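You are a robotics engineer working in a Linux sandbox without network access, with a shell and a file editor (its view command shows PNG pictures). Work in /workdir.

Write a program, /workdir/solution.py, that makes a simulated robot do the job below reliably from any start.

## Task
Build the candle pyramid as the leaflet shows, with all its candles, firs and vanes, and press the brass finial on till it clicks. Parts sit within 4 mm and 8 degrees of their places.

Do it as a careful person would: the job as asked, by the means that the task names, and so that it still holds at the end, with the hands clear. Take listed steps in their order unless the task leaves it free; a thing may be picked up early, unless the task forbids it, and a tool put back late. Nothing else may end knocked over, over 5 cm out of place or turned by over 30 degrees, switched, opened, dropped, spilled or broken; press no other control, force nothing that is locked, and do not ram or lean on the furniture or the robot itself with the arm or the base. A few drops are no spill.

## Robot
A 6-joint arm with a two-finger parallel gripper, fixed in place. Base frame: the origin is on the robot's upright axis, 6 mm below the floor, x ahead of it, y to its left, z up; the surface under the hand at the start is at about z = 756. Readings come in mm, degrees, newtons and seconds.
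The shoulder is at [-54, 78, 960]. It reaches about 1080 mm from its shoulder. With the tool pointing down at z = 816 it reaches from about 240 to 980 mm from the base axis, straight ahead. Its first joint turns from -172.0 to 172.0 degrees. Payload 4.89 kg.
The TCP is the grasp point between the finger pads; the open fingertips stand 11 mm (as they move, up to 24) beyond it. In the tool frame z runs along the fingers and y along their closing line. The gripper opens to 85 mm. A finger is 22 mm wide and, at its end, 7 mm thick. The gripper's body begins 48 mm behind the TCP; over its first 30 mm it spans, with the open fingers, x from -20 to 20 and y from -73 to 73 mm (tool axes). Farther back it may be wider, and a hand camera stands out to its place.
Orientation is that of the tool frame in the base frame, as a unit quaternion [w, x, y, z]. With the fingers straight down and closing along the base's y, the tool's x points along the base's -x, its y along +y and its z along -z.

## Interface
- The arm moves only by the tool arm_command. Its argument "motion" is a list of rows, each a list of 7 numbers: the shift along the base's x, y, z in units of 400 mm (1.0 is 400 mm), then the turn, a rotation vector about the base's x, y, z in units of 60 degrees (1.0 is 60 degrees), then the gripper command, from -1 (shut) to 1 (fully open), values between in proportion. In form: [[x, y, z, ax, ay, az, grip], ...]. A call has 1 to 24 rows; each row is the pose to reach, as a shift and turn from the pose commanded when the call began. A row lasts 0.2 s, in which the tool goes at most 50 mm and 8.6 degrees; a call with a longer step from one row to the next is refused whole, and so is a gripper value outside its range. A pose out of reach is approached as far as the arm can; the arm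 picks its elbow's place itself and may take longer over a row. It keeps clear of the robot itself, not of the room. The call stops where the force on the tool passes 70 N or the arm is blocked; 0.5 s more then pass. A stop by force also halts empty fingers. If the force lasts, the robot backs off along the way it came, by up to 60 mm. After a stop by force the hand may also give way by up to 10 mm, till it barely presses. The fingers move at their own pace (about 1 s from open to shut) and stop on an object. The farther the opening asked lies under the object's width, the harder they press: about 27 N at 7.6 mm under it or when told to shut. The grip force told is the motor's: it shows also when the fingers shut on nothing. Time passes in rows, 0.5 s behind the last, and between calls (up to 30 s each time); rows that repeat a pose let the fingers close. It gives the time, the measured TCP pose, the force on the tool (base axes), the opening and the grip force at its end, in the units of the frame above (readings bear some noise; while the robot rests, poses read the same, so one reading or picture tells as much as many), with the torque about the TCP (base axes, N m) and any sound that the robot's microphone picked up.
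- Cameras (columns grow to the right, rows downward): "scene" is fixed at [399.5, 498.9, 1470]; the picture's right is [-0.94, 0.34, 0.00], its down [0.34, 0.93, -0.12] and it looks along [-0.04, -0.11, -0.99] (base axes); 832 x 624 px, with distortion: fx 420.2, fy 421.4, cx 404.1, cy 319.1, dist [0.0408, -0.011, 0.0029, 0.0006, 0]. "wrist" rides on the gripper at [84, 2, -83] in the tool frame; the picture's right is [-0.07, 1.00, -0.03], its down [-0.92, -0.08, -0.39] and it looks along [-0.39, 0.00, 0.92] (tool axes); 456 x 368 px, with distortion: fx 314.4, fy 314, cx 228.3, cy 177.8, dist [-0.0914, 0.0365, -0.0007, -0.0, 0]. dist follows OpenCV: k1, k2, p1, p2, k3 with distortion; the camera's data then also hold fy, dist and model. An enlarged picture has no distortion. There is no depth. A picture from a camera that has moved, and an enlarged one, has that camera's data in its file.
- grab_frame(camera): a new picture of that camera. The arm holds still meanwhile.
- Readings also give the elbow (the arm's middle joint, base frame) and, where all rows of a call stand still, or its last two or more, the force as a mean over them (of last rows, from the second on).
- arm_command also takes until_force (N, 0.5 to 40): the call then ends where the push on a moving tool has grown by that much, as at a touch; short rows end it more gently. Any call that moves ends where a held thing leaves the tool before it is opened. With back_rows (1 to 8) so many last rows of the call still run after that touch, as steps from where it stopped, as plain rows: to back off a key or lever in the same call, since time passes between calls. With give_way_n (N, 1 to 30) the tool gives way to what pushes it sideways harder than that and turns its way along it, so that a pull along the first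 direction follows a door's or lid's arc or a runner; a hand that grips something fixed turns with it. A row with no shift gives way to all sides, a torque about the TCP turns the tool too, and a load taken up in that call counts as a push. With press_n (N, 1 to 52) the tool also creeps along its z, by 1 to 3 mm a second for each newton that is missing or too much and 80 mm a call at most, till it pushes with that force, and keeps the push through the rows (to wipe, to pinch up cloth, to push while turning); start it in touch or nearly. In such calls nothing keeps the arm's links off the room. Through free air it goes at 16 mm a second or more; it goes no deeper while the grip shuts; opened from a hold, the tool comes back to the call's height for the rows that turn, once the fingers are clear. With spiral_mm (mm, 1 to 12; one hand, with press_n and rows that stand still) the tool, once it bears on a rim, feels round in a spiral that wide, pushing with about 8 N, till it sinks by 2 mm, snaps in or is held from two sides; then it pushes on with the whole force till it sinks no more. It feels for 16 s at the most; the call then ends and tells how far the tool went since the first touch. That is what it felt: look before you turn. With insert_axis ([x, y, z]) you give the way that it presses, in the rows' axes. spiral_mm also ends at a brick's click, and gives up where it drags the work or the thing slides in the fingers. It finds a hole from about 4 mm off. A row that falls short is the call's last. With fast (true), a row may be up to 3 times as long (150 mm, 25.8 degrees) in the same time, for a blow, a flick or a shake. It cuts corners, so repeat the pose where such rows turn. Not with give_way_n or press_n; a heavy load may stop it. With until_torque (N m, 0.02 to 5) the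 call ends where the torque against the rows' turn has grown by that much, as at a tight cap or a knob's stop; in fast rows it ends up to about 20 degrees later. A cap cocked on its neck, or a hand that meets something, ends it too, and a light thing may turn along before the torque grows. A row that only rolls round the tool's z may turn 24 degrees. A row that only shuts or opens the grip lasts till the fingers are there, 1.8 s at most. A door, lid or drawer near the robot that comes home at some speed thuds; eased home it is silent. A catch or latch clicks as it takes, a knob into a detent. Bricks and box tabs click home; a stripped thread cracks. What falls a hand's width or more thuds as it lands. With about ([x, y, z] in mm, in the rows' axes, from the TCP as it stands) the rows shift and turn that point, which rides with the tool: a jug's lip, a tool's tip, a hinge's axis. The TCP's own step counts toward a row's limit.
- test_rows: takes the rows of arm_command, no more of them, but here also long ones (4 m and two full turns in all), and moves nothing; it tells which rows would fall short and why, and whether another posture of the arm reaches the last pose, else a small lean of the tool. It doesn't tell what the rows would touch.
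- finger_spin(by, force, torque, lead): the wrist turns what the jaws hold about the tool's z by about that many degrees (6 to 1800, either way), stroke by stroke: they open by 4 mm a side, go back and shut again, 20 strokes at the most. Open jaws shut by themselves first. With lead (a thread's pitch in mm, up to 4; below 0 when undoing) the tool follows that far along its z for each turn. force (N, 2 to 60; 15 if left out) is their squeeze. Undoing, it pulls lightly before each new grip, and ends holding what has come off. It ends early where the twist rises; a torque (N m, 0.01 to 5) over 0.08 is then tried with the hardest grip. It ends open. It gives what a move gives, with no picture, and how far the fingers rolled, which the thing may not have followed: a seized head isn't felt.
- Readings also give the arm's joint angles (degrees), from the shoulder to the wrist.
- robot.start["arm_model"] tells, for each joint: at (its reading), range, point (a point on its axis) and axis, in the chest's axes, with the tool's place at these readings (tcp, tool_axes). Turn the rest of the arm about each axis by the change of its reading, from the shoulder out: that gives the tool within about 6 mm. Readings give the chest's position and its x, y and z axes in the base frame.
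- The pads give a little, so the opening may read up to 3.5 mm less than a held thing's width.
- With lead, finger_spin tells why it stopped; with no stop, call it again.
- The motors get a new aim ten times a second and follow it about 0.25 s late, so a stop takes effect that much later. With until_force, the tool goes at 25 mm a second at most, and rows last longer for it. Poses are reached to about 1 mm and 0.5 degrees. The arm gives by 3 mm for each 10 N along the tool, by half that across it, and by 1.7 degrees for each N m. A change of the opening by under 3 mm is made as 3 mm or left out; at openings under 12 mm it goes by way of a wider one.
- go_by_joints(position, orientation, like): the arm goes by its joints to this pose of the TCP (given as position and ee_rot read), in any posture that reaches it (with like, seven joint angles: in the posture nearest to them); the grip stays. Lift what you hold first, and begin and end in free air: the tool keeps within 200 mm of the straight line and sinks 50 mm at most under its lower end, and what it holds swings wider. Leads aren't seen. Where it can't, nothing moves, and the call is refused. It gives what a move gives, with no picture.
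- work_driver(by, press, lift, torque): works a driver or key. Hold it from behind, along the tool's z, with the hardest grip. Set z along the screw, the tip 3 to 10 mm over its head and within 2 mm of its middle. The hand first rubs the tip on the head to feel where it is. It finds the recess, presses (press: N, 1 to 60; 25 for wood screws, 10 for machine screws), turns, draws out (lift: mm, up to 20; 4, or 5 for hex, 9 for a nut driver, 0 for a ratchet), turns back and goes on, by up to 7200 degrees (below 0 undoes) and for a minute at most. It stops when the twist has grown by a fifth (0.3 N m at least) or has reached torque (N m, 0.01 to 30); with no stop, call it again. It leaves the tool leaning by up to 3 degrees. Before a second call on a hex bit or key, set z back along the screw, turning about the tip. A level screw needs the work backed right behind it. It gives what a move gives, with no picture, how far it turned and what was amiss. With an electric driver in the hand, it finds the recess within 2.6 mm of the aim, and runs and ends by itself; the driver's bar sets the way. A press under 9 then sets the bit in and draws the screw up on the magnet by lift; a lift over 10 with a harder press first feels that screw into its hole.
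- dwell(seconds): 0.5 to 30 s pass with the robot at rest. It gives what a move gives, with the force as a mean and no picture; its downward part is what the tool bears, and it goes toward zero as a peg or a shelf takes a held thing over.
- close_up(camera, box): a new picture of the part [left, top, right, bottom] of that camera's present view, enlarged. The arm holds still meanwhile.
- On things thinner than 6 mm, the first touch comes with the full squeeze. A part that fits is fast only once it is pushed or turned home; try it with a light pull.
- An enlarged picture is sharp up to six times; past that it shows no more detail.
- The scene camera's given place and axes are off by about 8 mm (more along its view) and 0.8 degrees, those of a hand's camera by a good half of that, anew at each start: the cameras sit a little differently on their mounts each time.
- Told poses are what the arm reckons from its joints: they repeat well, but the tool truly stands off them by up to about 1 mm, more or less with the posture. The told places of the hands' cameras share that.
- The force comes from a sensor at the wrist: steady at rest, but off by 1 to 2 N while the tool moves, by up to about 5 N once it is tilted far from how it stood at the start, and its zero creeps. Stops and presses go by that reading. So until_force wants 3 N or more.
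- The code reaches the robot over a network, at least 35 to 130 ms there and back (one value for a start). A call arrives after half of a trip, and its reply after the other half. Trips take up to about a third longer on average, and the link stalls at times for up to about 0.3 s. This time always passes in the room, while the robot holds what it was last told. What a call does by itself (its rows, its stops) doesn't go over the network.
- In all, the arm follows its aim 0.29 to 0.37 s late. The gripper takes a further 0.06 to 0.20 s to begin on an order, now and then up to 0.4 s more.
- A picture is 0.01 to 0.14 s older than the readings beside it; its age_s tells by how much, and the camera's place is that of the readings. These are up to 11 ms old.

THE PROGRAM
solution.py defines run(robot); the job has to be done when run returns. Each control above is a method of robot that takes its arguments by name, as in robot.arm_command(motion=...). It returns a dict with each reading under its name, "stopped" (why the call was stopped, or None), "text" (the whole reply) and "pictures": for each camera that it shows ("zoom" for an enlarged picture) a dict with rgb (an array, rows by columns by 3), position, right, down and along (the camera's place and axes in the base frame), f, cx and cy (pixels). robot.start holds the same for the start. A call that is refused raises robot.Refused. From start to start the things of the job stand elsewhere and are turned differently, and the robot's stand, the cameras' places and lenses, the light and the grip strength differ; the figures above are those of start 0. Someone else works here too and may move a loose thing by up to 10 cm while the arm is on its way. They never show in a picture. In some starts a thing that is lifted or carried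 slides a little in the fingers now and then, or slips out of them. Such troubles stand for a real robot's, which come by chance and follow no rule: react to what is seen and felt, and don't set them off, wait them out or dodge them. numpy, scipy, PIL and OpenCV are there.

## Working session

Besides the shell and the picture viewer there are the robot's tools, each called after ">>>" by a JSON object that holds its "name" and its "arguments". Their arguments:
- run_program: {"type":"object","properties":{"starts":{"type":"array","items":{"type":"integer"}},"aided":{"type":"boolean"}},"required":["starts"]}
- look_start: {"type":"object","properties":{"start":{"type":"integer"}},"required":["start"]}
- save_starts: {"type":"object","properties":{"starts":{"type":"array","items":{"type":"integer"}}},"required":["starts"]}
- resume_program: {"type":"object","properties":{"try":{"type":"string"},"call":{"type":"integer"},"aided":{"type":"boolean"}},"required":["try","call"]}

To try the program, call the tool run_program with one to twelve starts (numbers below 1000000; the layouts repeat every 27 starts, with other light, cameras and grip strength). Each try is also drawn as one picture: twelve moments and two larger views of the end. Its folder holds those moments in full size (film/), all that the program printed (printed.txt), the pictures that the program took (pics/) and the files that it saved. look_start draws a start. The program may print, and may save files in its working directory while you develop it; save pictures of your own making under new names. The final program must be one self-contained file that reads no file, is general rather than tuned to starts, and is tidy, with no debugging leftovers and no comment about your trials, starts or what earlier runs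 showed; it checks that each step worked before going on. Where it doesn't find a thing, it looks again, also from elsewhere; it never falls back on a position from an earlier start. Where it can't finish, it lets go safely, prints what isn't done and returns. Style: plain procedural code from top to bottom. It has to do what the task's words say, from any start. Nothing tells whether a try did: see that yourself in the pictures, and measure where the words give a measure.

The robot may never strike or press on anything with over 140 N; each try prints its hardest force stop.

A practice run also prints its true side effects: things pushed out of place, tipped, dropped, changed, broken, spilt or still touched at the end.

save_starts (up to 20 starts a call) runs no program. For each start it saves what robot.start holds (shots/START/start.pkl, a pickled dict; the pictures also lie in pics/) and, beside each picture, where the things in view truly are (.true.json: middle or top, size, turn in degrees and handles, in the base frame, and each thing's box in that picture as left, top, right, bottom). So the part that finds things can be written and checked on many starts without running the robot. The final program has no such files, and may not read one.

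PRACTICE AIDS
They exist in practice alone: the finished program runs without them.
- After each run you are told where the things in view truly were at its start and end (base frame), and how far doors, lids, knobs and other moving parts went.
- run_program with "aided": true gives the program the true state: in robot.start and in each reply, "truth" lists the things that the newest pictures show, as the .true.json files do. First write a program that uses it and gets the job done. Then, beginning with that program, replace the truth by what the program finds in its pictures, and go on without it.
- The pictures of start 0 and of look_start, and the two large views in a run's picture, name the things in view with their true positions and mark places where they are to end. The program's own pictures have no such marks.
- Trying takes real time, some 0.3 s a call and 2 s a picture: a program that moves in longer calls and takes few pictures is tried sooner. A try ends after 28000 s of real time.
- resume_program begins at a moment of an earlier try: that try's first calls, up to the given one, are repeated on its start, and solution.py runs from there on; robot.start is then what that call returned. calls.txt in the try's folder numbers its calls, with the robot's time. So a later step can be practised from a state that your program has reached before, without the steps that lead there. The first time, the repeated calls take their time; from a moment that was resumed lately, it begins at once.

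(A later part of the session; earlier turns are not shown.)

```bash
cd /workdir && cat src/10_basics.py src/20_shapes.py src/30_robot.py src/35_clear.py
```

```text
"""Builds the candle pyramid: finds every part with the hand camera, plans a grasp, fits it and checks it."""
import functools
import itertools

import cv2
import numpy as np
from scipy.optimize import least_squares
from scipy.spatial import ConvexHull, cKDTree
from scipy.spatial.transform import Rotation

# Lengths are in mm and angles in degrees. A pose is a 4 x 4 matrix.
X, Y, Z = np.eye(3)
S = {}  # what is known of the robot and the work


# ---------------------------------------------------------------- poses

def shift(x=0.0, y=0.0, z=0.0):
    pose = np.eye(4)
    pose[:3, 3] = x, y, z
    return pose


def turn(vector):
    pose = np.eye(4)
    pose[:3, :3] = cv2.Rodrigues(np.radians(vector))[0]
    return pose


def inv(pose):
    return np.linalg.inv(pose)


def carry(pose, points):
    return np.asarray(points) @ pose[:3, :3].T + pose[:3, 3]


def norm(vectors):
    return np.sqrt((np.asarray(vectors) ** 2).sum(-1))


def unit(vectors):
    return vectors / np.maximum(norm(vectors), 1e-9)[..., None]


def wrap(angle, period=360):
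    return (angle + period / 2) % period - period / 2


def bearing(vector):
    return np.degrees(np.arctan2(vector[1], vector[0]))


def angle_between(a, b):
    return np.degrees(np.arccos(np.clip((unit(a) * unit(b)).sum(-1), -1, 1)))


def turn_between(a, b):
    return Rotation.from_matrix(b[:3, :3] @ a[:3, :3].T).as_rotvec(degrees=True)


def turn_about(point, vector):
    return shift(*point) @ turn(vector) @ shift(*-np.asarray(point))


def level(pose):
    """The pose with the same place and heading, stood upright."""
    return shift(*pose[:3, 3]) @ turn(Z * bearing(pose[:3, 0]))


def between(a, b, share):
    return shift(*(b[:3, 3] - a[:3, 3]) * share) @ turn_about(a[:3, 3], turn_between(a, b) * share) @ a


def line(a, b, step=45.0):
    """Poses from a (left out) straight to b, no farther apart than one row may go."""
    count = int(max(1, np.ceil(norm(b[:3, 3] - a[:3, 3]) / step), np.ceil(norm(turn_between(a, b)) / 8)))
    return [between(a, b, row / count) for row in range(1, count + 1)]


# ---------------------------------------------------------------- the arm's geometry

def read_arm(start):
    model = start["arm_model"]
    point, axis = np.array(model["point"]), np.array(model["axis"])
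    S["shoulder"] = point[0] + start["chest position"]
    S["offset"] = (point[5] - point[0]) @ axis[1]
    S["upper"], S["fore"] = norm(np.cross(point[[3, 4]] - point[[1, 3]], axis[1]))
    S["wrist"] = abs((point[6] - point[5]) @ axis[5])
    S["hand"] = (np.array(model["tcp"]) - point[5]) @ axis[6]
    S["limits"] = np.delete(model["range"], 2, axis=0)


def posture(poses):
    """Joint angles for tool poses (elbow up), the stretch that the arm has to spare, and the wrist's axes."""
    poses = np.asarray(poses).reshape(-1, 4, 4)
    x, z = poses[:, :3, 0], poses[:, :3, 2]
    centre = poses[:, :3, 3] - S["hand"] * z - S["shoulder"]
    pan = np.arctan2(centre[:, 1], centre[:, 0]) - np.arcsin(np.minimum(1, S["offset"] / norm(centre[:, :2])))
    ahead = np.c_[np.cos(pan), np.sin(pan), 0 * pan]
    side = np.cross(Z, ahead)
    link = unit(np.cross(side, z))
    joint = centre + S["wrist"] * link
    out, up = (joint * ahead).sum(1), joint[:, 2]
    span, a, b = np.hypot(out, up), S["upper"], S["fore"]
    elbow = np.arccos(np.clip((span ** 2 - a * a - b * b) / (2 * a * b), -1, 1))
    lift = np.arctan2(out, up) - np.arctan2(b * np.sin(elbow), a + b * np.cos(elbow))
    bend = lift + elbow - np.arctan2(link[:, 2], -(link * ahead).sum(1))
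    swing = np.arccos(np.clip((side * z).sum(1), -1, 1))
    roll = np.arctan2((np.cross(link, x) * z).sum(1), (link * x).sum(1))
    return np.degrees(np.c_[pan, lift, elbow, bend, swing, roll]), a + b - span, side, link


def pose_at(joints):
    pan, lift, elbow, bend, swing, roll = joints
    return (shift(*S["shoulder"]) @ turn(Z * pan) @ turn(Y * lift) @ shift(0, S["offset"], S["upper"])
            @ turn(Y * elbow) @ shift(z=S["fore"]) @ turn(-Y * bend) @ shift(x=S["wrist"])
            @ turn(X * (90 - swing)) @ turn(Y * 180) @ turn(Z * roll) @ shift(z=S["hand"]))


def reachable(poses, spare=1.0):
    joints, stretch, _, _ = posture(poses)
    inside = ((joints > S["limits"][:, 0] + 2) & (joints < S["limits"][:, 1] - 2)).all(1)
    unfolded = (joints[:, 2] < 157) & (joints[:, 1] > -17) & (abs(joints[:, 4] - 90) < 65)
    return inside & unfolded & (stretch >= spare)


def drawn_in(pose, spare):
    """The pose, moved level toward the robot as far as it takes to leave that much stretch to spare."""
    for _ in range(12):
        short = spare - posture(pose)[1][0]
        if short < 0.02:
            break
        pose = shift(*unit((S["shoulder"] - pose[:3, 3])[:2]) * short) @ pose
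    return pose


def sweep(a, b):
    """Poses from a (left out) to b with all joints turning evenly."""
    first, last = posture([a, b])[0]
    fine = np.array([pose_at(first + (last - first) * t) for t in np.linspace(0, 1, 13)])
    pace = max(max(norm(q[:3, 3] - p[:3, 3]) / 45, norm(turn_between(p, q)) / 7.8) for p, q in zip(fine, fine[1:]))
    count = max(1, int(np.ceil(12 * pace)))
    return [pose_at(first + (last - first) * t) for t in np.arange(1, count) / count] + [b]


# ---------------------------------------------------------------- shapes

def circle(radius, x=0.0, y=0.0):
    angles = np.radians(np.arange(0, 360, 7.5))
    return np.c_[np.cos(angles), np.sin(angles)] * radius + [x, y]


def oblong(x0, x1, y0, y1):
    return np.array([[x0, y0], [x1, y0], [x1, y1], [x0, y1]], float)


def rounded(length, width, radius):
    corners = oblong(length / 2 - radius, radius - length / 2, width / 2 - radius, radius - width / 2)
    return np.vstack([np.roll(circle(radius, *corner), -12 * k, 0)[:13:2] for k, corner in enumerate(corners)])


def ring(outline, z):
    return np.c_[outline, np.full(len(outline), z)]


def prism(outline, bottom, top):
    """A solid is a stack of rings."""
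    return np.array([ring(outline, bottom), ring(outline, top)])


def lathe(profile, x=0.0, y=0.0):
    return np.array([ring(circle(radius, x, y), z) for radius, z in profile])


def spread(starts, ends, step):
    """Points spread evenly over line segments, the segment of each and the length that it stands for."""
    counts = np.ceil(norm(ends - starts) / step).astype(int)
    which = np.repeat(np.arange(len(starts)), counts)
    share = (np.arange(len(which)) - (counts.cumsum() - counts)[which] + 0.5) / counts[which]
    return starts[which] + (ends - starts)[which] * share[:, None], which, norm(ends - starts)[which] / counts[which]


def solid_edges(rings):
    """All edges of a solid: their ends and the normals of the two faces that meet there."""
    onward = np.roll(rings, -1, 1)
    walls = unit(np.cross((onward - rings)[:-1], np.diff(rings, axis=0)))
    lid = np.broadcast_to(unit(np.cross(rings[0], onward[0]).sum(0)), rings[:1].shape)
    faces = np.vstack([-lid, walls, lid])
    return np.vstack([np.stack([rings, onward, faces[:-1], faces[1:]], 2).reshape(-1, 4, 3),
                      np.stack([rings[:-1], rings[1:], walls, np.roll(walls, 1, 1)], 2).swapaxes(0, 1).reshape(-1, 4, 3)])


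def make_shape(solids, holes=(), scale=1.0, step=1.0):
    """Edge points to fit to pictures, convex pieces that hide things, and skin points to keep clear of."""
    solids = [solid * scale for solid in solids]
    edges = [solid_edges(solid) for solid in solids]
    plain = sum(map(len, edges))
    for rim in holes:
        onward = np.roll(rim, -1, 0)
        facing_out = np.broadcast_to(unit(np.cross(rim, onward).sum(0)), rim.shape)
        edges.append(np.stack([rim * scale, onward * scale, facing_out, facing_out], 1))
    edges = np.vstack(edges)
    points, which, lengths = spread(edges[:, 0], edges[:, 1], step)
    planes, skin = [], []
    for solid in solids:
        solid = solid[:, ::3 if solid.shape[1] == 48 and np.ptp(solid[..., 0]) < 40 else 1]
        for pair in zip(solid, solid[1:]):
            if norm(pair[0].mean(0) - pair[1].mean(0)) > 1.6:
                planes.append(np.unique(ConvexHull(np.vstack(pair)).equations.round(4), axis=0))
        closed = np.vstack([0 * solid[:1] + solid[0].mean(0), solid, 0 * solid[:1] + solid[-1].mean(0)])
        for low, high in zip(closed, closed[1:]):
            for share in np.linspace(0, 1, 2 + int(norm(high - low).max() / (2 * step))):
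                hoop = low + (high - low) * share
                skin += [hoop, spread(hoop, np.roll(hoop, -1, 0), 2 * step)[0]]
    skin = np.vstack(skin)
    skin = skin[np.unique(np.floor(skin / (3 * step)), axis=0, return_index=True)[1]]
    corners = np.vstack([solid.reshape(-1, 3) for solid in solids])
    corners = corners[ConvexHull(corners).vertices]
    middle = (corners.min(0) + corners.max(0)) / 2
    return {"points": points, "lengths": lengths, "along": unit(edges[:, 1] - edges[:, 0])[which],
            "faces": edges[which, 2:], "sharp": (angle_between(edges[:, 2], edges[:, 3]) > 35)[which],
            "rim": which >= plain, "planes": np.vstack(planes), "pieces": np.cumsum([0, *map(len, planes[:-1])]),
            "skin": skin, "corners": corners, "middle": middle, "radius": norm(corners - middle).max()}


# The kit at its full size; the base tells the size of the one on the table.
CUPS = [(94, 48), (-94, 48), (94, -48), (-94, -48)]
POSTS = [(68, 0), (-68, 0)]
FIR_SEATS = [turn(Z * angle) @ shift(35, 0, 8) for angle in (0, 120, 240)]
VANE_SEATS = [turn(Z * angle) @ shift(23, 0, 16) for angle in (0, 180, 60, 240, 120, 300)]
RACKS = {"vane rack": (290, 36, 15), "fir rack": (140, 26, 7.6), "candle rack": (171, 28, 15.3),
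         "pillar rack": (150, 28, 14)}
PILLAR = [(4.3, 0), (5.5, 1.5), (5.5, 15), (9.5, 15), (9.5, 29), (5.9, 33), (8.5, 39), (5.9, 44.5), (9, 53)]
PROFILES = {
    "cup": [(16, 0), (16, 0.6), (9.8, 0.6), (9.8, 14.1)],
    "pin": [(12.7, 0), (12.7, 3), (3, 3), (3, 13.6), (1.8, 15)],
    "candle": [(5.5, 0), (7, 1.5), (7, 69.6), (3, 74.1), (0.7, 74.1), (0.7, 81.1)],
    "turntable": [(50, 0), (50, 8), (10.5, 8), (10.5, 34)],
    "fir": [(1.7, 0), (3, 1.3), (3, 7), (11.5, 7), (11.5, 19), (6.5, 28), (9.5, 28), (4, 40), (6.8, 40), (0.6, 55)],
    "shaft": [(3.5, 0), (5, 1.5), (5, 47.6), (7.5, 50), (7.5, 70), (5, 72), (5, 115), (3, 115), (3, 142), (2.2, 143)],
    "pillar": PILLAR + [(radius, 130 - z) for radius, z in PILLAR[::-1]],
    "hub": [(31.8, 0), (31.8, 16)],
    "finial": [(9, 0), (9, 23.9), (3.9, 29.1), (0.6, 36)],
}
BLADE = [(20.9, 8), (82.6, 20), (88.1, 16.9), (93.8, 2.2)]
ROUND = ("candle", "fir", "shaft", "pillar", "finial")
LYING = dict.fromkeys(ROUND, 90) | {"fir": 103}  # how far a round part is tipped when it lies
VANE_ROLL = -30  # how a loose vane comes to rest about its length
# Colours as log(red / green) and log(blue / green): the palest and the deepest shade, and the tolerance.
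COLOURS = {"red": ((1.4, 0), (2.2, 0.3), 0.55), "green": ((-0.5, -0.45), (-0.8, -0.7), 0.3),
           "white": ((0, 0), (0.02, -0.04), 0.12), "orange": ((0.37, -0.38), (0.72, -0.72), 0.22),
           "pale": ((0.05, -0.24), (0.2, -0.52), 0.15), "honey": ((0.15, -0.42), (0.6, -0.85), 0.22),
           "brass": ((0.2, -0.85), (0.45, -2), 0.4), "brown": ((0.28, -0.22), (0.5, -0.42), 0.2),
           "blue": ((-0.06, 0.1), (-0.3, 0.4), 0.12)}
PAINT = {"candle": "red", "fir": "green", "turntable": "white", "shaft": "honey", "vane": "pale", "finial": "brass",
         "leaflet": "white", **dict.fromkeys(RACKS, "brown"),
         **dict.fromkeys(("base", "pillar", "crossbar", "hub"), "orange")}
FAINT = {"finial": 0.6, "fir": 0.8, "pillar": 0.8}  # the share of their edges that show
STEPS = {"candle": 4, "turntable": 1, "fir": 3, "shaft": 1, "pillar": 2, "crossbar": 1, "hub": 1, "vane": 6, "finial": 1}
PERIOD = {"turntable": 120, "hub": 60, "crossbar": 180, **dict.fromkeys(RACKS, 180)}
MAT, MAT_BORDER, MAT_THICKNESS, BASE_THICKNESS = (359, 164), 7, 8, 18


def kit_solids():
    """For each kind of thing, its solids and the rims of its holes."""
    square = ring(oblong(-1, 1, -1, 1) * 3.33, 0)
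    hub_holes = [ring(circle(3.35), 16)] + [carry(seat, square) for seat in VANE_SEATS]
    kit = {kind: ([lathe(PROFILES[kind])], []) for kind in ("candle", "fir", "shaft", "pillar")}
    kit["base"] = ([prism(rounded(229.6, 137.8, 16), -17, 0), lathe(PROFILES["pin"])]
                   + [lathe(PROFILES["cup"], *cup) for cup in CUPS],
                   [ring(circle(5.8, *post), 0) for post in POSTS] + [ring(circle(7.3, *cup), 14.1) for cup in CUPS])
    kit["turntable"] = ([lathe(PROFILES["turntable"])],
                        [ring(circle(5.15), 34)] + [carry(seat, ring(circle(3.25), 0)) for seat in FIR_SEATS])
    kit["crossbar"] = ([prism(rounded(167.7, 25.8, 11.7), 0, 12)],
                       [ring(circle(5.2), 12)] + [ring(circle(5.7, *post), 12) for post in POSTS])
    kit["hub"] = ([lathe(PROFILES["hub"])], hub_holes)
    kit["vane"] = ([prism(oblong(-4.2, 30.4, -5.9, 5.9), 0, 10), prism(oblong(-3, 3, -3, 3), -10.4, 0),
                    carry(shift(z=5) @ turn(X * 27.5), prism([(x, -y) for x, y in BLADE] + BLADE[::-1], -1, 1))], [])
    kit["finial"] = ([lathe(PROFILES["finial"])], [ring(circle(3.3), 0)[::-1]])
    for kind, (length, width, height) in RACKS.items():
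        kit[kind] = ([prism(rounded(length, width, 4), 0, height)], [])
    return kit


def make_shapes(scale):
    S["scale"] = scale
    S["shapes"] = {kind: make_shape(solids, holes, scale) for kind, (solids, holes) in kit_solids().items()}
    S["shapes"]["leaflet"] = make_shape([prism(oblong(-202, 202, 0, 290), -3, 0)], step=3)


@functools.cache
def surface(kind):
    """Points close together all over a part."""
    return make_shape(*kit_solids()[kind], S["scale"], 0.3)["skin"]


def fingertip(width):
    """How far the fingertips stand beyond the TCP at this opening."""
    return np.sqrt(57.15 ** 2 - (width / 2 - 6) ** 2) - 33.15


def finger_boxes(width):
    """Pad, its support and the links of the finger on the tool's +y side, each as its low and its high corner."""
    y, z = width / 2, fingertip(width)
    outer_link = np.linspace((y + 33, z - 42), (min(62.5 + 0.27 * y, 69), -54 - 0.55 * y), 5)
    return np.array([[(-11, y, z - 37.5), (11, y + 7, z)], [(-7.5, y + 7, z - 40), (7.5, y + 13.5, z - 6.5)],
                     [(-14, y + 1, z - 60), (14, y + 25, z - 37)], [(-19.5, y + 1, -95), (19.5, y + 16, z - 42)],
                     *([(-15, y + 1, -95), (15, *corner)] for corner in outer_link)])


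@functools.cache
def hand_shape(width):
    boxes = [prism(oblong(low[0] - 1, high[0] + 1, low[1] - 0.6, high[1] + 1), low[2], high[2] + 1)
             for low, high in finger_boxes(width)]
    return make_shape(boxes + [carry(turn(Z * 180), box) for box in boxes], step=20)


def new_thing(kind, pose):
    return {"kind": kind, "pose": pose, "shape": S["shapes"][kind], "built": False}


def middle_of(thing):
    return carry(thing["pose"], thing["shape"]["middle"])


def corners_of(thing):
    return carry(thing["pose"], thing["shape"]["corners"])


def others(*left_out):
    return [thing for thing in S["things"] if all(thing is not one for one in left_out)]


def depth_in(thing, points):
    """How deep the points lie inside the thing; outside it this is negative."""
    shape = thing["shape"]
    heights = carry(inv(thing["pose"]), points) @ shape["planes"][:, :3].T + shape["planes"][:, 3]
    return -np.maximum.reduceat(heights, shape["pieces"], 1).min(1)


# ---------------------------------------------------------------- moving and taking pictures

class Mishap(Exception):
    """A step did not go as planned."""


def note(reply):
    """Keeps the readings of a reply."""
    tool = shift(*reply["position"])
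    tool[:3, :3] = Rotation.from_quat(np.roll(reply["ee_rot"], -1)).as_matrix()
    S.update(tool=tool, width=reply["grip_width"], force=np.array(reply.get("mean force", reply["force"])))
    S["clicked"] |= any(sound in reply.get("heard", "") for sound in ("snap", "click"))
    if S["held"]:
        S["held"]["pose"] = tool @ S["held"]["in hand"]
    return reply


def move(path, rest=1, touching=False, **options):
    """Moves the tool through the poses. The reply's "stopped" says why, if it did not get to the end.

    Rows count from the pose last commanded, the aim. In free air the aim is drawn toward the measured pose.
    """
    path = list(path) + [path[-1]] * rest
    for part in np.array_split(np.array(path), -(-len(path) // 24)):
        rows = [[*(pose[:3, 3] - S["aim"][:3, 3]) / 400, *turn_between(S["aim"], pose) / 60, S["grip"] / 42.5 - 1]
                for pose in part]
        try:
            reply = note(S["robot"].arm_command(motion=np.round(rows, 7).tolist(), **options))
        except S["robot"].Refused as refusal:
            raise Mishap(f"a move was refused ({refusal})") from refusal
        if "out of reach" in reply["text"]:
            reply["stopped"] = reply["stopped"] or "out of reach"
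        log_reply(reply, options, part[-1], touching)  #DEV
        S["aim"] = between(part[-1], S["tool"], 1 if reply["stopped"] else 0 if touching else 0.3)
        if S["held"] and S["width"] < S["grip"] + 1.5:
            raise Mishap(f"a {forget(S['held'])} slipped out of the fingers")
        if reply["stopped"]:
            break
    return reply


def set_grip(opening, rest=1):
    S["grip"] = float(np.clip(opening, 0, 85))
    move([S["aim"]], rest, touching=True)


def creep(goal, step, force):
    """Moves straight to the pose in short rows. Tells whether it touched something on the way."""
    return bool(move(line(S["aim"], goal, step), 1, until_force=force)["stopped"])


def camera_pose(picture):
    pose = shift(*picture["position"])
    pose[:3, :3] = Rotation.from_matrix(np.c_[picture["right"], picture["down"], picture["along"]]).as_matrix()
    return pose


def snap(points=None, margin=0.0, camera="wrist"):
    """A picture without distortion, enlarged to show the points and a margin (mm) round them."""
    lens = S["lenses"][camera]
    size = np.array(lens["rgb"].shape[1::-1], float)
    low, high, depth = 0 * size, size, 330
    if points is not None:
        local = carry(inv(S["tool"] @ S["mount"]), points)
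        depth = np.maximum(local[:, 2:], 30)
        flat = np.clip(local[:, :2] / depth, -1.2, 1.2)
        spots = flat * (1 + lens["dist"][0] * norm(flat)[:, None] ** 2) * lens["f"] + [lens["cx"], lens["cy"]]
        pad = margin * lens["f"] / depth
        low, high = np.clip((spots - pad).min(0), 0, size), np.clip((spots + pad).max(0), 0, size)
        half = size * max(((high - low) / size).max(), 1 / 6) / 2
        middle = np.clip((low + high) / 2, half, size - half)
        low, high = middle - half, middle + half
    picture = S["robot"].close_up(camera=camera, box=[int(round(k)) for k in (*low, *high)])["pictures"]["zoom"]
    view = {"rgb": picture["rgb"], "f": picture["f"], "centre": np.array([picture["cx"], picture["cy"]]),
            "eye": camera_pose(picture), "distance": np.mean(depth)}
    if camera == "wrist":
        tool = view["eye"] @ inv(S["told mount"])
        view.update(tool=tool, eye=tool @ S["mount"], width=S["width"])
    return view


def project(view, points):
    local = carry(inv(view["eye"]), points)
    return local[..., :2] / np.maximum(local[..., 2:], 1) * view["f"] + view["centre"], local[..., 2]


def in_picture(view, spots, border=3):
    return ((spots > border) & (spots < np.array(view["rgb"].shape[1::-1]) - 1 - border)).all(-1)


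def sample(image, spots):
    """The image's values at an array of pixel places with two leading axes."""
    return cv2.remap(image, spots.astype(np.float32), None, cv2.INTER_LINEAR, borderMode=cv2.BORDER_REPLICATE)


def pointing_down(yaw):
    return turn(Z * yaw) @ turn(Y * 180)


def viewpoint(target, distance, yaw, lean=(0, 0), aside=0.0):
    """A tool pose from which the hand camera has the target in its free upper middle; it leans where need be."""
    ray = S["mount"][:3, :3] @ unit(np.array([aside, -0.12, 1]))
    upright = pointing_down(yaw) @ turn([*lean, 0])
    sight = upright[:3, :3] @ ray
    eye = target - sight * distance
    for _ in range(30):
        wanted = unit(target - eye)
        tool = turn(unit(np.cross(sight, wanted)) * angle_between(sight, wanted)) @ upright
        tool[:3, 3] = eye - carry(tool, S["mount"][:3, 3])
        (joints,), (stretch,), _, _ = posture(tool)
        short = max(0, 20 - stretch) + 2 * min(0, joints[1] + 13)
        if abs(short) < 2:
            break
        eye = eye + unit((S["shoulder"] - eye) * [1, 1, 0]) * short * 0.6
    return tool


# ---------------------------------------------------------------- keeping clear

@functools.cache
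def hand_boxes(width):
    """Boxes round the +y half of the hand: finger, palm, body, plug, the camera and its strut."""
    x, _, z = S["mount"][:3, 3]
    body = [[(-a, 0, -160), (a, b, -89)] for a, b in ((38, 19), (31, 31), (19, 38))]
    return np.vstack([finger_boxes(width), body, [[(-20, 0, -95), (20, 32, -48)], [(-59, 0, -127), (0, 18, -81)],
                                                  [(x - 17, 0, z - 36), (x + 28, 20, z + 7)],
                                                  [(0, 0, z - 55), (x + 10, 14, z - 8)]]])


@functools.cache
def hand_corners(width):
    corners = np.array([corner for box in hand_boxes(width) for corner in itertools.product(*box.T)])
    return np.vstack([corners, corners * [1, -1, 1]])


def beyond_mat(points):
    """How far outside the mat's edge the points lie; over the mat this is negative."""
    return (abs(carry(inv(S["ground"]), points)[..., :2]) - np.array(MAT) * S["scale"]).max(-1)


def over_ground(points):
    return points[..., 2] - S["ground"][2, 3] + MAT_THICKNESS * S["scale"] * (beyond_mat(points) > 2)


def obstacles(*left_out):
    """Points on all known things and on the mat's edge."""
    rim = ring(oblong(-1, 1, -1, 1) * MAT * S["scale"], 0)
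    return np.vstack([carry(S["ground"], spread(rim, np.roll(rim, -1, 0), 3)[0])]
                     + [carry(thing["pose"], thing["shape"]["skin"]) for thing in others(*left_out)])


def gap(tool, width, points, enough=12.0):
    """The least distance from the hand to the points, up to what is enough."""
    boxes, local = hand_boxes(round(width)), carry(inv(tool), points)
    local[:, 1] = abs(local[:, 1])
    near = local[((local > boxes[:, 0].min(0) - enough) & (local < boxes[:, 1].max(0) + enough)).all(1)]
    near = near[(near[:, 2] < enough - 70) | (abs(near[:, 0]) < 20 + enough), None]
    return norm(near - np.clip(near, boxes[:, 0], boxes[:, 1])).min(initial=enough)


def arm_gap(tool, points):
    """The least distance from the wrist and the forearm to the points."""
    (joints,), _, (side,), (link,) = posture(tool)
    wrist = carry(tool, -Z * S["hand"])
    elbow = S["shoulder"] + carry(turn(Z * joints[0]) @ turn(Y * joints[1]), Z * S["upper"])
    chain = np.array([carry(tool, -Z * 180), wrist, wrist + S["wrist"] * link, wrist + S["wrist"] * link - 127 * side, elbow])
    offsets, ways = points[points[:, 2] > chain[:, 2].min() - 90, None] - chain[:-1], np.diff(chain, axis=0)
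    shares = np.clip((offsets * ways).sum(-1) / norm(ways) ** 2, 0, 1)
    return norm(offsets - shares[..., None] * ways).min(initial=90) - 55


def way_out(tool):
    """The steepest way up on which what is between the open fingers does not meet them."""
    return unit(Z - tool[2, 1] * tool[:3, 1])


def climb(pose, height, way=Z):
    """Poses from this one upward; they draw in where the arm would not reach."""
    spare = min(8.0, posture(pose)[1][0])
    return [drawn_in(shift(*way * rise) @ pose, spare) for rise in np.linspace(0, height, 1 + int(np.ceil(height / 28)))]


def load():
    """Points on what is held, in the tool's frame."""
    return carry(S["held"]["in hand"], S["held"]["shape"]["skin"][::7]) if S["held"] else np.zeros((1, 3))


def is_clear(tool, tree, room=12.0):
    """Whether the hand, the arm and what is held keep that far from the tree's points."""
    return (gap(tool, S["width"], tree.data, room) >= room and arm_gap(tool, tree.data) >= room
            and tree.query(carry(tool, load()), distance_upper_bound=room)[0].min() >= room)


def route(goal):
    """A path up, over and down to the goal that keeps the hand, the arm and what is held off all known things."""
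    if not S["things"]:
        return sweep(S["aim"], goal)
    hull, tree = np.vstack([hand_corners(round(S["width"])), load()]), cKDTree(obstacles(S["held"]))
    floor = max([S["ground"][2, 3] + 20] + [corners_of(thing)[:, 2].max() for thing in loose(*STEPS) if not S["held"]])
    for height in floor + np.arange(10, 300, 15):
        up, down = (climb(end, max(0, height - carry(end, hull)[:, 2].min())) for end in (S["aim"], goal))
        over = sweep(up[-1], down[-1])
        if all(is_clear(pose, tree) for a, b in zip(up[-1:] + over, over) for pose in line(a, b, 20)):
            return up[1:] + up[1:][-1:] + over + down[1:][-1:] + down[-2::-1]
    return None


def travel(goal):
    """Goes to the pose by a clear route and tells whether it got there."""
    path = route(goal) if reachable(goal)[0] else None
    return bool(path) and not move(path)["stopped"]


def travel_to_first(goals, room):
    """Goes to the first of the poses that is in reach and has that much room round it. Tells whether it did."""
    tree = cKDTree(obstacles(S["held"]))
    for goal in goals:
        if reachable(goal)[0] and is_clear(goal, tree, room):
            return travel(goal)
    return False
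```

```bash
cd /workdir && cat src/60_plan.py src/70_places.py src/72_push.py
```

```text
# ---------------------------------------------------------------- planning grasps

# Where each part may be held: x and z in its own frame, how far the closing line is rolled from its y about its x,
# and how far it is then swung about its z.
HOLDS = {"candle": [(0, 54, 0, 0)], "turntable": [(0, 22, 0, swing) for swing in range(0, 120, 15)],
         "fir": [(0, 13, 0, 0)], "shaft": [(0, 98, 0, 0), (0, 60, 0, 0)], "pillar": [(0, 85, 0, 0), (0, 107, 0, 0)],
         "crossbar": [(x, 6, 0, 0) for x in (0, 25, -25, 50, -50, 70, -70)],
         "hub": [(0, 8, 0, swing) for swing in range(0, 60, 15)],
         "vane": [(6.5, 5, 0, 0), (6.5, 5, 180, 0), (16, 5, 90, 0), (16, 5, 270, 0), (0, -7, 180, 90)],
         "finial": [(0, 15, 0, 0), (0, 15, 90, 0)]}
SKEWS = {"vane": (0, 15, -15, 30, -30), "crossbar": (0, 7, -7, 14, -14)}  # how far the pads may stand askew on flat sides
PITCHES = [45, -45, 55, -55, *range(-70, 71, 10)]  # how the hand may lean about the closing line
DEPTHS = (-6, -4.5, -3, -1.5, 0, 1.2, 2.5, 4, 5.5, 10, 18)  # how far the fingertips may go past the hold
PLAY = 6.5  # how much wider than a part the fingers open


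def pinch(points, aside, depth):
    """Where along y pads close on the points when their tips go this deep, and a cost for how poorly they hold."""
    between = points[(abs(points[:, 0] - aside) < 11) & (points[:, 2] < depth) & (points[:, 2] > depth - 37.5)]
    low, high = between[:, 1].min(initial=99), between[:, 1].max(initial=-99)
    if not 5 < high - low < 75:
        return low, high, np.inf
    patches = [between[abs(between[:, 1] - side) < 0.04] for side in (low, high)]
    length = max(norm(np.ptp(patch, axis=0)) for patch in patches)
    bites = np.array([depth - patch[:, 2].min() for patch in patches])
    return low, high, 50 / length + (16 / (bites + 0.5)).sum() if length > 1.8 and bites.max() > 1.2 else np.inf


@functools.cache
def grasps(kind):
    """Ways to hold a part: the tool's pose in the part's frame and the width there, as it is taken and once the pads
    have set it square, and a cost."""
    shape, found = S["shapes"][kind], []
    points = np.vstack([shape["points"], surface(kind)])
    for (x, z, roll, swing), skew, pitch in itertools.product(HOLDS[kind], SKEWS.get(kind, [0]), PITCHES):
        if kind not in ROUND and z > 0 and abs(pitch) > (45 if kind == "crossbar" else 30) or roll % 180 and abs(skew) > 15:
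            continue
        frame, square = (shift(x * S["scale"], 0, z * S["scale"]) @ turn(Z * swing) @ turn(X * (roll + extra))
                         @ turn(Y * (180 + pitch)) for extra in (skew, 0))
        local = carry(inv(frame), points)
        for aside, depth in itertools.product((0, 6, -6) if kind in ROUND or z < 0 else [0], DEPTHS):
            low, high, cost = pinch(local, aside, depth)
            endwise = kind == "finial" and roll > 0
            if cost == np.inf or endwise and high - low < 35 * S["scale"] or kind == "vane" and depth < -3:
                continue
            taken = held = {"tool": frame @ shift(aside, (low + high) / 2, depth - fingertip(high - low)), "width": high - low}
            if skew:
                low, high, _ = pinch(carry(inv(square), points), aside, max(depth, -3))
                held = {"tool": square @ shift(aside, (low + high) / 2, depth - fingertip(high - low)), "width": high - low}
            if gap(taken["tool"], taken["width"] + PLAY, shape["skin"]) > (0.5 if roll else 2):
                cost += 0.3 * abs(aside) + 0.25 * abs(x) + 0.03 * max(0, pitch) + 25 * endwise
                cost += (0.3 if kind == "vane" and not roll else 0.8) * abs(skew)
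                for flip in (0, 180) if kind == "vane" else [0]:
                    found.append({"taken": dict(taken, tool=taken["tool"] @ turn(Z * flip)), "cost": cost + flip / 36,
                                  "held": dict(held, tool=held["tool"] @ turn(Z * flip))})
    return found


def alike(kind):
    """The turns of a part that leave it looking the same."""
    turns = np.array([turn(Z * spin) for spin in range(0, 360, 15 if kind in ROUND else PERIOD.get(kind, 360))])
    if kind in ("pillar", "crossbar"):
        return np.vstack([turns, turns @ turn_about(S["shapes"][kind]["middle"], X * 180)])
    return turns


def strain(tools):
    """A cost for each tool pose from its lean and from the arm's posture; infinite where the arm can't take it."""
    lean, (joints, stretch, _, _) = angle_between(tools[:, :3, 2], -Z), posture(tools)
    cost = (0.2 * lean + 0.002 * lean ** 2 + 0.004 * abs(joints[:, 5]) + 0.3 * np.maximum(0, joints[:, 2] - 140)
            + 0.1 * np.maximum(0, 25 - stretch))
    allowed = reachable(tools, 3) & reachable(shift(z=20) @ tools, 3) & (lean < 58) & (abs(joints[:, 5]) < 168)
    return np.where(allowed, cost, np.inf)


def crowding(tool, width, points, limit):
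    """A cost for how closely the hand passes other things at a grasp and on its way there."""
    corners = carry(tool, np.vstack([hand_corners(round(width)), hand_corners(round(width + PLAY))]))
    tight = over_ground(corners).min()
    if tight < 1:
        return np.inf
    points = points[points[:, 2] > corners[:, 2].min() - 2.5]
    beside, room = points[points[:, 2] > corners[:, 2].min()], 10.0
    tight = min(tight, gap(tool, width, points, 2.5), gap(tool, width + PLAY, points, 2.5))
    for rise in (0, 12, 28, 50, 80, 120):
        pose = drawn_in(shift(*way_out(tool) * rise) @ tool, 5) if rise > 30 else shift(*way_out(tool) * rise) @ tool
        room = gap(pose, width + PLAY, beside, room)
        cost = 4 * (2.5 - tight) + 0.17 * (10 - room) ** 2
        if tight < 0.9 or room < 1.3 or cost > limit:
            return np.inf
    return cost if arm_gap(tool, beside) > 15 else np.inf


def best_pose(poses, grasp, points, limit=np.inf):
    """The cost and the index of that pose of a part in which this grasp is easiest."""
    tools, best = poses @ grasp["tool"], (np.inf, None)
    costs = strain(tools) + S["dice"].random(len(tools)) * min(3 * S["setbacks"], 8)
    for k in np.argsort(costs):
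        if costs[k] < limit:
            total = costs[k] + crowding(tools[k], grasp["width"], points, limit - costs[k])
            if total < limit:
                best, limit = (total, k), total - 0.3
    return best


def near_obstacles(thing, poses):
    points = obstacles(thing)
    distance = cKDTree(poses[:, :2, 3]).query(points[:, :2])[0]
    return points[distance < thing["shape"]["radius"] + 70 + 2 * np.maximum(0, points[:, 2] - poses[:, 2, 3].min())]


def least_strain(poses, options, stage):
    """For each of the grasps, its least strain over the poses of a part."""
    tools = np.reshape([grasp[stage]["tool"] for grasp in options], (-1, 1, 4, 4))
    return strain((poses @ tools).reshape(-1, 4, 4)).reshape(-1, len(poses)).min(1)


def plan(thing, start, places, limit=np.inf, any_will_do=False):
    """The cheapest way to take the thing in the start pose and bring it to one of the places, or None."""
    if not len(places):
        return None
    turns, options = alike(thing["kind"]), [grasp for grasp in grasps(thing["kind"]) if grasp["cost"] < limit]
    starts, ends = start @ turns, np.vstack([place @ turns for place in places])
    here, there, best = near_obstacles(thing, starts), near_obstacles(thing, ends), None
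    before = least_strain(starts, options, "taken")
    after = least_strain(ends, options, "held") + [grasp["cost"] for grasp in options]
    for k in np.argsort(before + after):
        if before[k] + after[k] >= limit:
            break
        grasp = options[k]
        taking, first = best_pose(starts, grasp["taken"], here, limit - after[k])
        if first is not None:
            putting, last = best_pose(ends, grasp["held"], there, limit - grasp["cost"] - taking)
            if last is not None:
                best = {"taken": turns[first] @ grasp["taken"]["tool"], "held": turns[first] @ grasp["held"]["tool"],
                        "widths": (grasp["held"]["width"], grasp["taken"]["width"]), "place": last // len(turns),
                        "cost": grasp["cost"] + taking + putting}
                limit = 0 if any_will_do else best["cost"] - 1
    return best


# ---------------------------------------------------------------- where the parts go

# For each part: the part that carries it, its seats on that part and how deep it goes on or in.
SEATS = {"candle": ("base", [shift(*cup) for cup in CUPS], 14),
         "turntable": ("base", [shift(z=3)], 12),
         "fir": ("turntable", [seat @ shift(z=-7) for seat in FIR_SEATS], 7),
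         "shaft": ("turntable", [shift(z=15.8)], 18),
         "pillar": ("base", [shift(*post, -15) for post in POSTS], 15),
         "crossbar": ("base", [shift(z=100)], 62),
         "hub": ("shaft", [shift(z=115)], 28),
         "vane": ("hub", VANE_SEATS, 10),
         "finial": ("shaft", [shift(z=131)], 12)}
ROTOR_ROOM = 185  # from this far off the pyramid's axis the hand gets down past the vanes


def built(*kinds):
    return [thing for thing in S["things"] if thing["kind"] in kinds and thing["built"]]


def loose(*kinds):
    return [thing for thing in S["things"] if thing["kind"] in kinds and not thing["built"]]


def true_seat(kind, number):
    """A seat's pose, leaning as the part that carries it does."""
    carrier, seats, _ = SEATS[kind]
    return built(carrier)[0]["pose"] @ shift(*seats[number][:3, 3] * (S["scale"] - 1)) @ seats[number]


def seat_pose(kind, number):
    """The upright pose to which a part is brought."""
    pose = level(true_seat(kind, number))
    if kind != "vane":
        pose[:3, :3] = S["base"]["pose"][:3, :3]
    if kind == "crossbar":
        left, right = sorted((top_of(pillar) for pillar in built("pillar")), key=lambda top: top @ pose[:3, 0])
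        pose = shift(*true_seat("hub", 0)[:2, 3], pose[2, 3]) @ turn(Z * bearing(right - left))
    if kind in ("hub", "finial"):
        pose[:2, 3] = top_of(built("shaft")[0])[:2]
    return pose


def top_of(thing):
    """The upper end of a round part's axis."""
    return max(carry(thing["pose"], [0 * Z, 2 * thing["shape"]["middle"]]), key=lambda end: end[2])


def free_seats(kind):
    return [number for number in range(STEPS[kind]) if all(thing["seat"] != number for thing in built(kind))]


def free_spots(thing, rest):
    """Roomy places on the mat, clear of the pyramid's vanes, to put a thing down so that it rests in the given way."""
    tree = cKDTree(obstacles(thing)[:, :2])
    rest = shift(*-carry(rest, thing["shape"]["middle"])[:2]) @ rest
    outline = thing["shape"]["skin"][::len(thing["shape"]["skin"]) // 30]
    places = np.array([S["ground"] @ shift(u, v) for u in range(-300, 301, 15) for v in range(-135, 136, 15)])
    in_reach = reachable([shift(*place[:3, 3] + 30 * Z) @ pointing_down(facing(place[:3, 3])) for place in places], 50)
    upright, spots = thing["kind"] in ROUND and rest[2, 2] > 0.99, []
    for yaw in [0] if upright else range(0, 360, 30):
        poses = places @ turn(Z * yaw) @ rest
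        room = np.array([tree.query(carry(pose, outline)[:, :2])[0].min() for pose in poses]) * in_reach
        if thing["kind"] == "finial":
            room *= norm(places[:, :2, 3] - S["base"]["pose"][:2, 3]) > ROTOR_ROOM + 10
        for _ in range(6 if upright else 2):
            if room.max() > 12:
                spots.append(poses[room.argmax()])
                room *= norm(places[:, :2, 3] - places[room.argmax(), :2, 3]) > 50
    return spots


def plan_to_spot(thing, spots):
    """A plan to put the thing down on one of the spots, if need be from a little above it; or None."""
    for rise in (0, 4, 9):
        found = plan(thing, thing["pose"], [shift(z=rise) @ spot for spot in spots])
        if found:
            return dict(found, spot=shift(z=rise) @ spots[found["place"]])
    return None


def plan_relay(thing, goals, limit):
    """A plan to lay the thing where it can be taken anew and brought to one of the goals at that cost; or None."""
    kind = thing["kind"]
    rest = lying_vane(VANE_ROLL) if kind == "vane" else resting(kind, turn(Y * LYING.get(kind, 0)))
    return plan_to_spot(thing, [spot for spot in free_spots(thing, rest) if plan(thing, spot, goals, limit - 4, True)])


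def plan_roll(vane):
    """A plan to lay a vane on a free spot, rolled as far as can be toward the way it usually lies; or None."""
    off = wrap(np.degrees(np.arctan2(vane["pose"][2, 1], vane["pose"][2, 2])) - VANE_ROLL + 20) - 20
    for share in (0.2, 0.4, 0.7, 1):
        found = plan_to_spot(vane, free_spots(vane, lying_vane(VANE_ROLL + off * share)))
        if found:
            return found
    return None


def plan_part(thing):
    """A plan that brings the part to a free seat, else to a spot on the way; None if it can't be taken.

    The finial is first stood up on the mat, since the hand can't lean over the vanes.
    """
    kind, free = thing["kind"], free_seats(thing["kind"])
    balancing = [number for number in free if kind == "vane" and number ^ 1 not in free]
    easy, hard = (30, 45) if kind == "crossbar" else (50, 140)
    found = plan(thing, thing["pose"], [seat_pose(kind, number) for number in balancing], easy)
    if found:
        return dict(found, seat=balancing[found["place"]])
    standing_up = kind == "finial" and (free_seats("vane") or thing["pose"][2, 2] < 0.95)
    goals = free_spots(thing, np.eye(4)) if standing_up else [seat_pose(kind, number) for number in free]
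    for limit in (easy + 3 * S["setbacks"], hard):
        found = plan(thing, thing["pose"], goals, limit)
        if found:
            return dict(found, spot=goals[found["place"]]) if standing_up else dict(found, seat=free[found["place"]])
        found = plan_relay(thing, goals, limit) if limit == hard or not thing.get("laid") else None
        if found:
            return found
    return plan_roll(thing) if kind == "vane" else None


# ---------------------------------------------------------------- making room by pushing

EASY_REACH = 880  # how far from the shoulder the hand can still point any way


def ease(pose, kind, points):
    """How well a part in this pose lies for taking: by the room round its best hold, less for being far off."""
    holds = carry(pose, [(x * S["scale"], 0, z * S["scale"]) for x, z, _, _ in HOLDS[kind] if z > 0])
    room = norm((points[points[:, 2] > holds[:, 2].min() - 4, None] - holds)[..., :2]).min(0, initial=38)
    return (8 * np.sqrt(room) - 0.3 * np.maximum(0, norm((holds - S["shoulder"])[:, :2]) - EASY_REACH)).max()


def pushed(thing, point, way, length):
    """The poses that a thing goes through, every 5 mm, while a fingertip pushes that point of it along the ground."""
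    pose, middle, poses = thing["pose"], middle_of(thing), []
    footprint = norm((carry(pose, thing["shape"]["skin"]) - middle)[:, :2]).mean()
    for _ in range(0, length, 5):
        lever = np.cross(Z, point - middle)
        step = shift(*way * 5) @ turn_about(point, Z * np.degrees(5 * lever @ way / (footprint ** 2 + lever @ lever)))
        pose, middle, point = step @ pose, carry(step, middle), carry(step, point)
        poses.append(pose)
    return poses


def pushes(part):
    """Pushes on the part from all sides, with what each gains for taking it."""
    outline = corners_of(part)[ConvexHull(corners_of(part)[:, :2]).vertices] * [1, 1, 0]
    points, sides, _ = spread(outline, np.roll(outline, -1, 0), 15)
    in_way, fixed = near_obstacles(part, part["pose"][None]), obstacles(part)
    fixed = fixed[norm(fixed - middle_of(part)) < part["shape"]["radius"] + 110]
    now, off_mat = ease(part["pose"], part["kind"], fixed), max(0, beyond_mat(middle_of(part)) + 15)
    for point, way in zip(points, np.cross(Z, unit(np.roll(outline, -1, 0) - outline))[sides]):
        for count, pose in enumerate(pushed(part, point, way, 70 if part["kind"] == "crossbar" else 25), 1):
            if (depth_in(dict(part, pose=pose), in_way).max(initial=0) > 2.5 or norm(turn_between(part["pose"], pose)) > 35
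                    or beyond_mat(carry(pose, part["shape"]["middle"])) > off_mat):
                break
            yield {"gain": ease(pose, part["kind"], fixed) - now - 0.3 * count, "point": point, "way": way,
                   "length": 5 * count + 3, "result": pose}


def pushing_pose(part, push):
    """The pose of the shut hand, 3 mm short of the part, from which it can make this push; or None."""
    point, way = push["point"], push["way"]
    own = carry(part["pose"], np.vstack([part["shape"]["skin"], part["shape"]["points"]]))
    points, outward = near_obstacles(part, part["pose"][None]), unit((point - S["shoulder"]) * [1, 1, 0])
    for height, lean, spin in itertools.product((2 - MAT_THICKNESS * S["scale"], 2, 9), range(0, 45, 8), (0, 180, 90, 270)):
        tool = turn(np.cross(outward, Z) * lean) @ pointing_down(bearing(way) + spin) @ shift(z=-fingertip(0))
        tool = shift(*point[:2], S["ground"][2, 3] + height - carry(tool, hand_corners(round(PLAY)))[:, 2].min()) @ tool
        if strain(np.array([shift(*-way * 8) @ tool]))[0] < np.inf:
            start = next((shift(*-way * back) @ tool for back in range(8, 45) if gap(shift(*-way * back) @ tool, 0, own) > 2.5), tool)
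            path = np.array([shift(*way * done) @ start for done in np.linspace(0, push["length"], 5)])
            bites = 0 < gap(start, 0, own - 2.5 * Z) < min(gap(start, 0, own) + 1.7, 5.5)
            if bites and strain(path).max() < np.inf and all(crowding(pose, 0, points, 20) < 20 for pose in path):
                return start
    return None


def plan_push(part):
    """A push after which the part lies better for taking; or None."""
    would_tip = part["kind"] in ROUND and abs(part["pose"][2, 2]) > 0.9
    if would_tip or part.get("pushes", 0) > 3:
        return None
    for push in sorted((push for push in pushes(part) if push["gain"] > 2), key=lambda option: -option["gain"]):
        start = pushing_pose(part, push)
        if start is not None:
            return dict(push, start=start)
    return None
```

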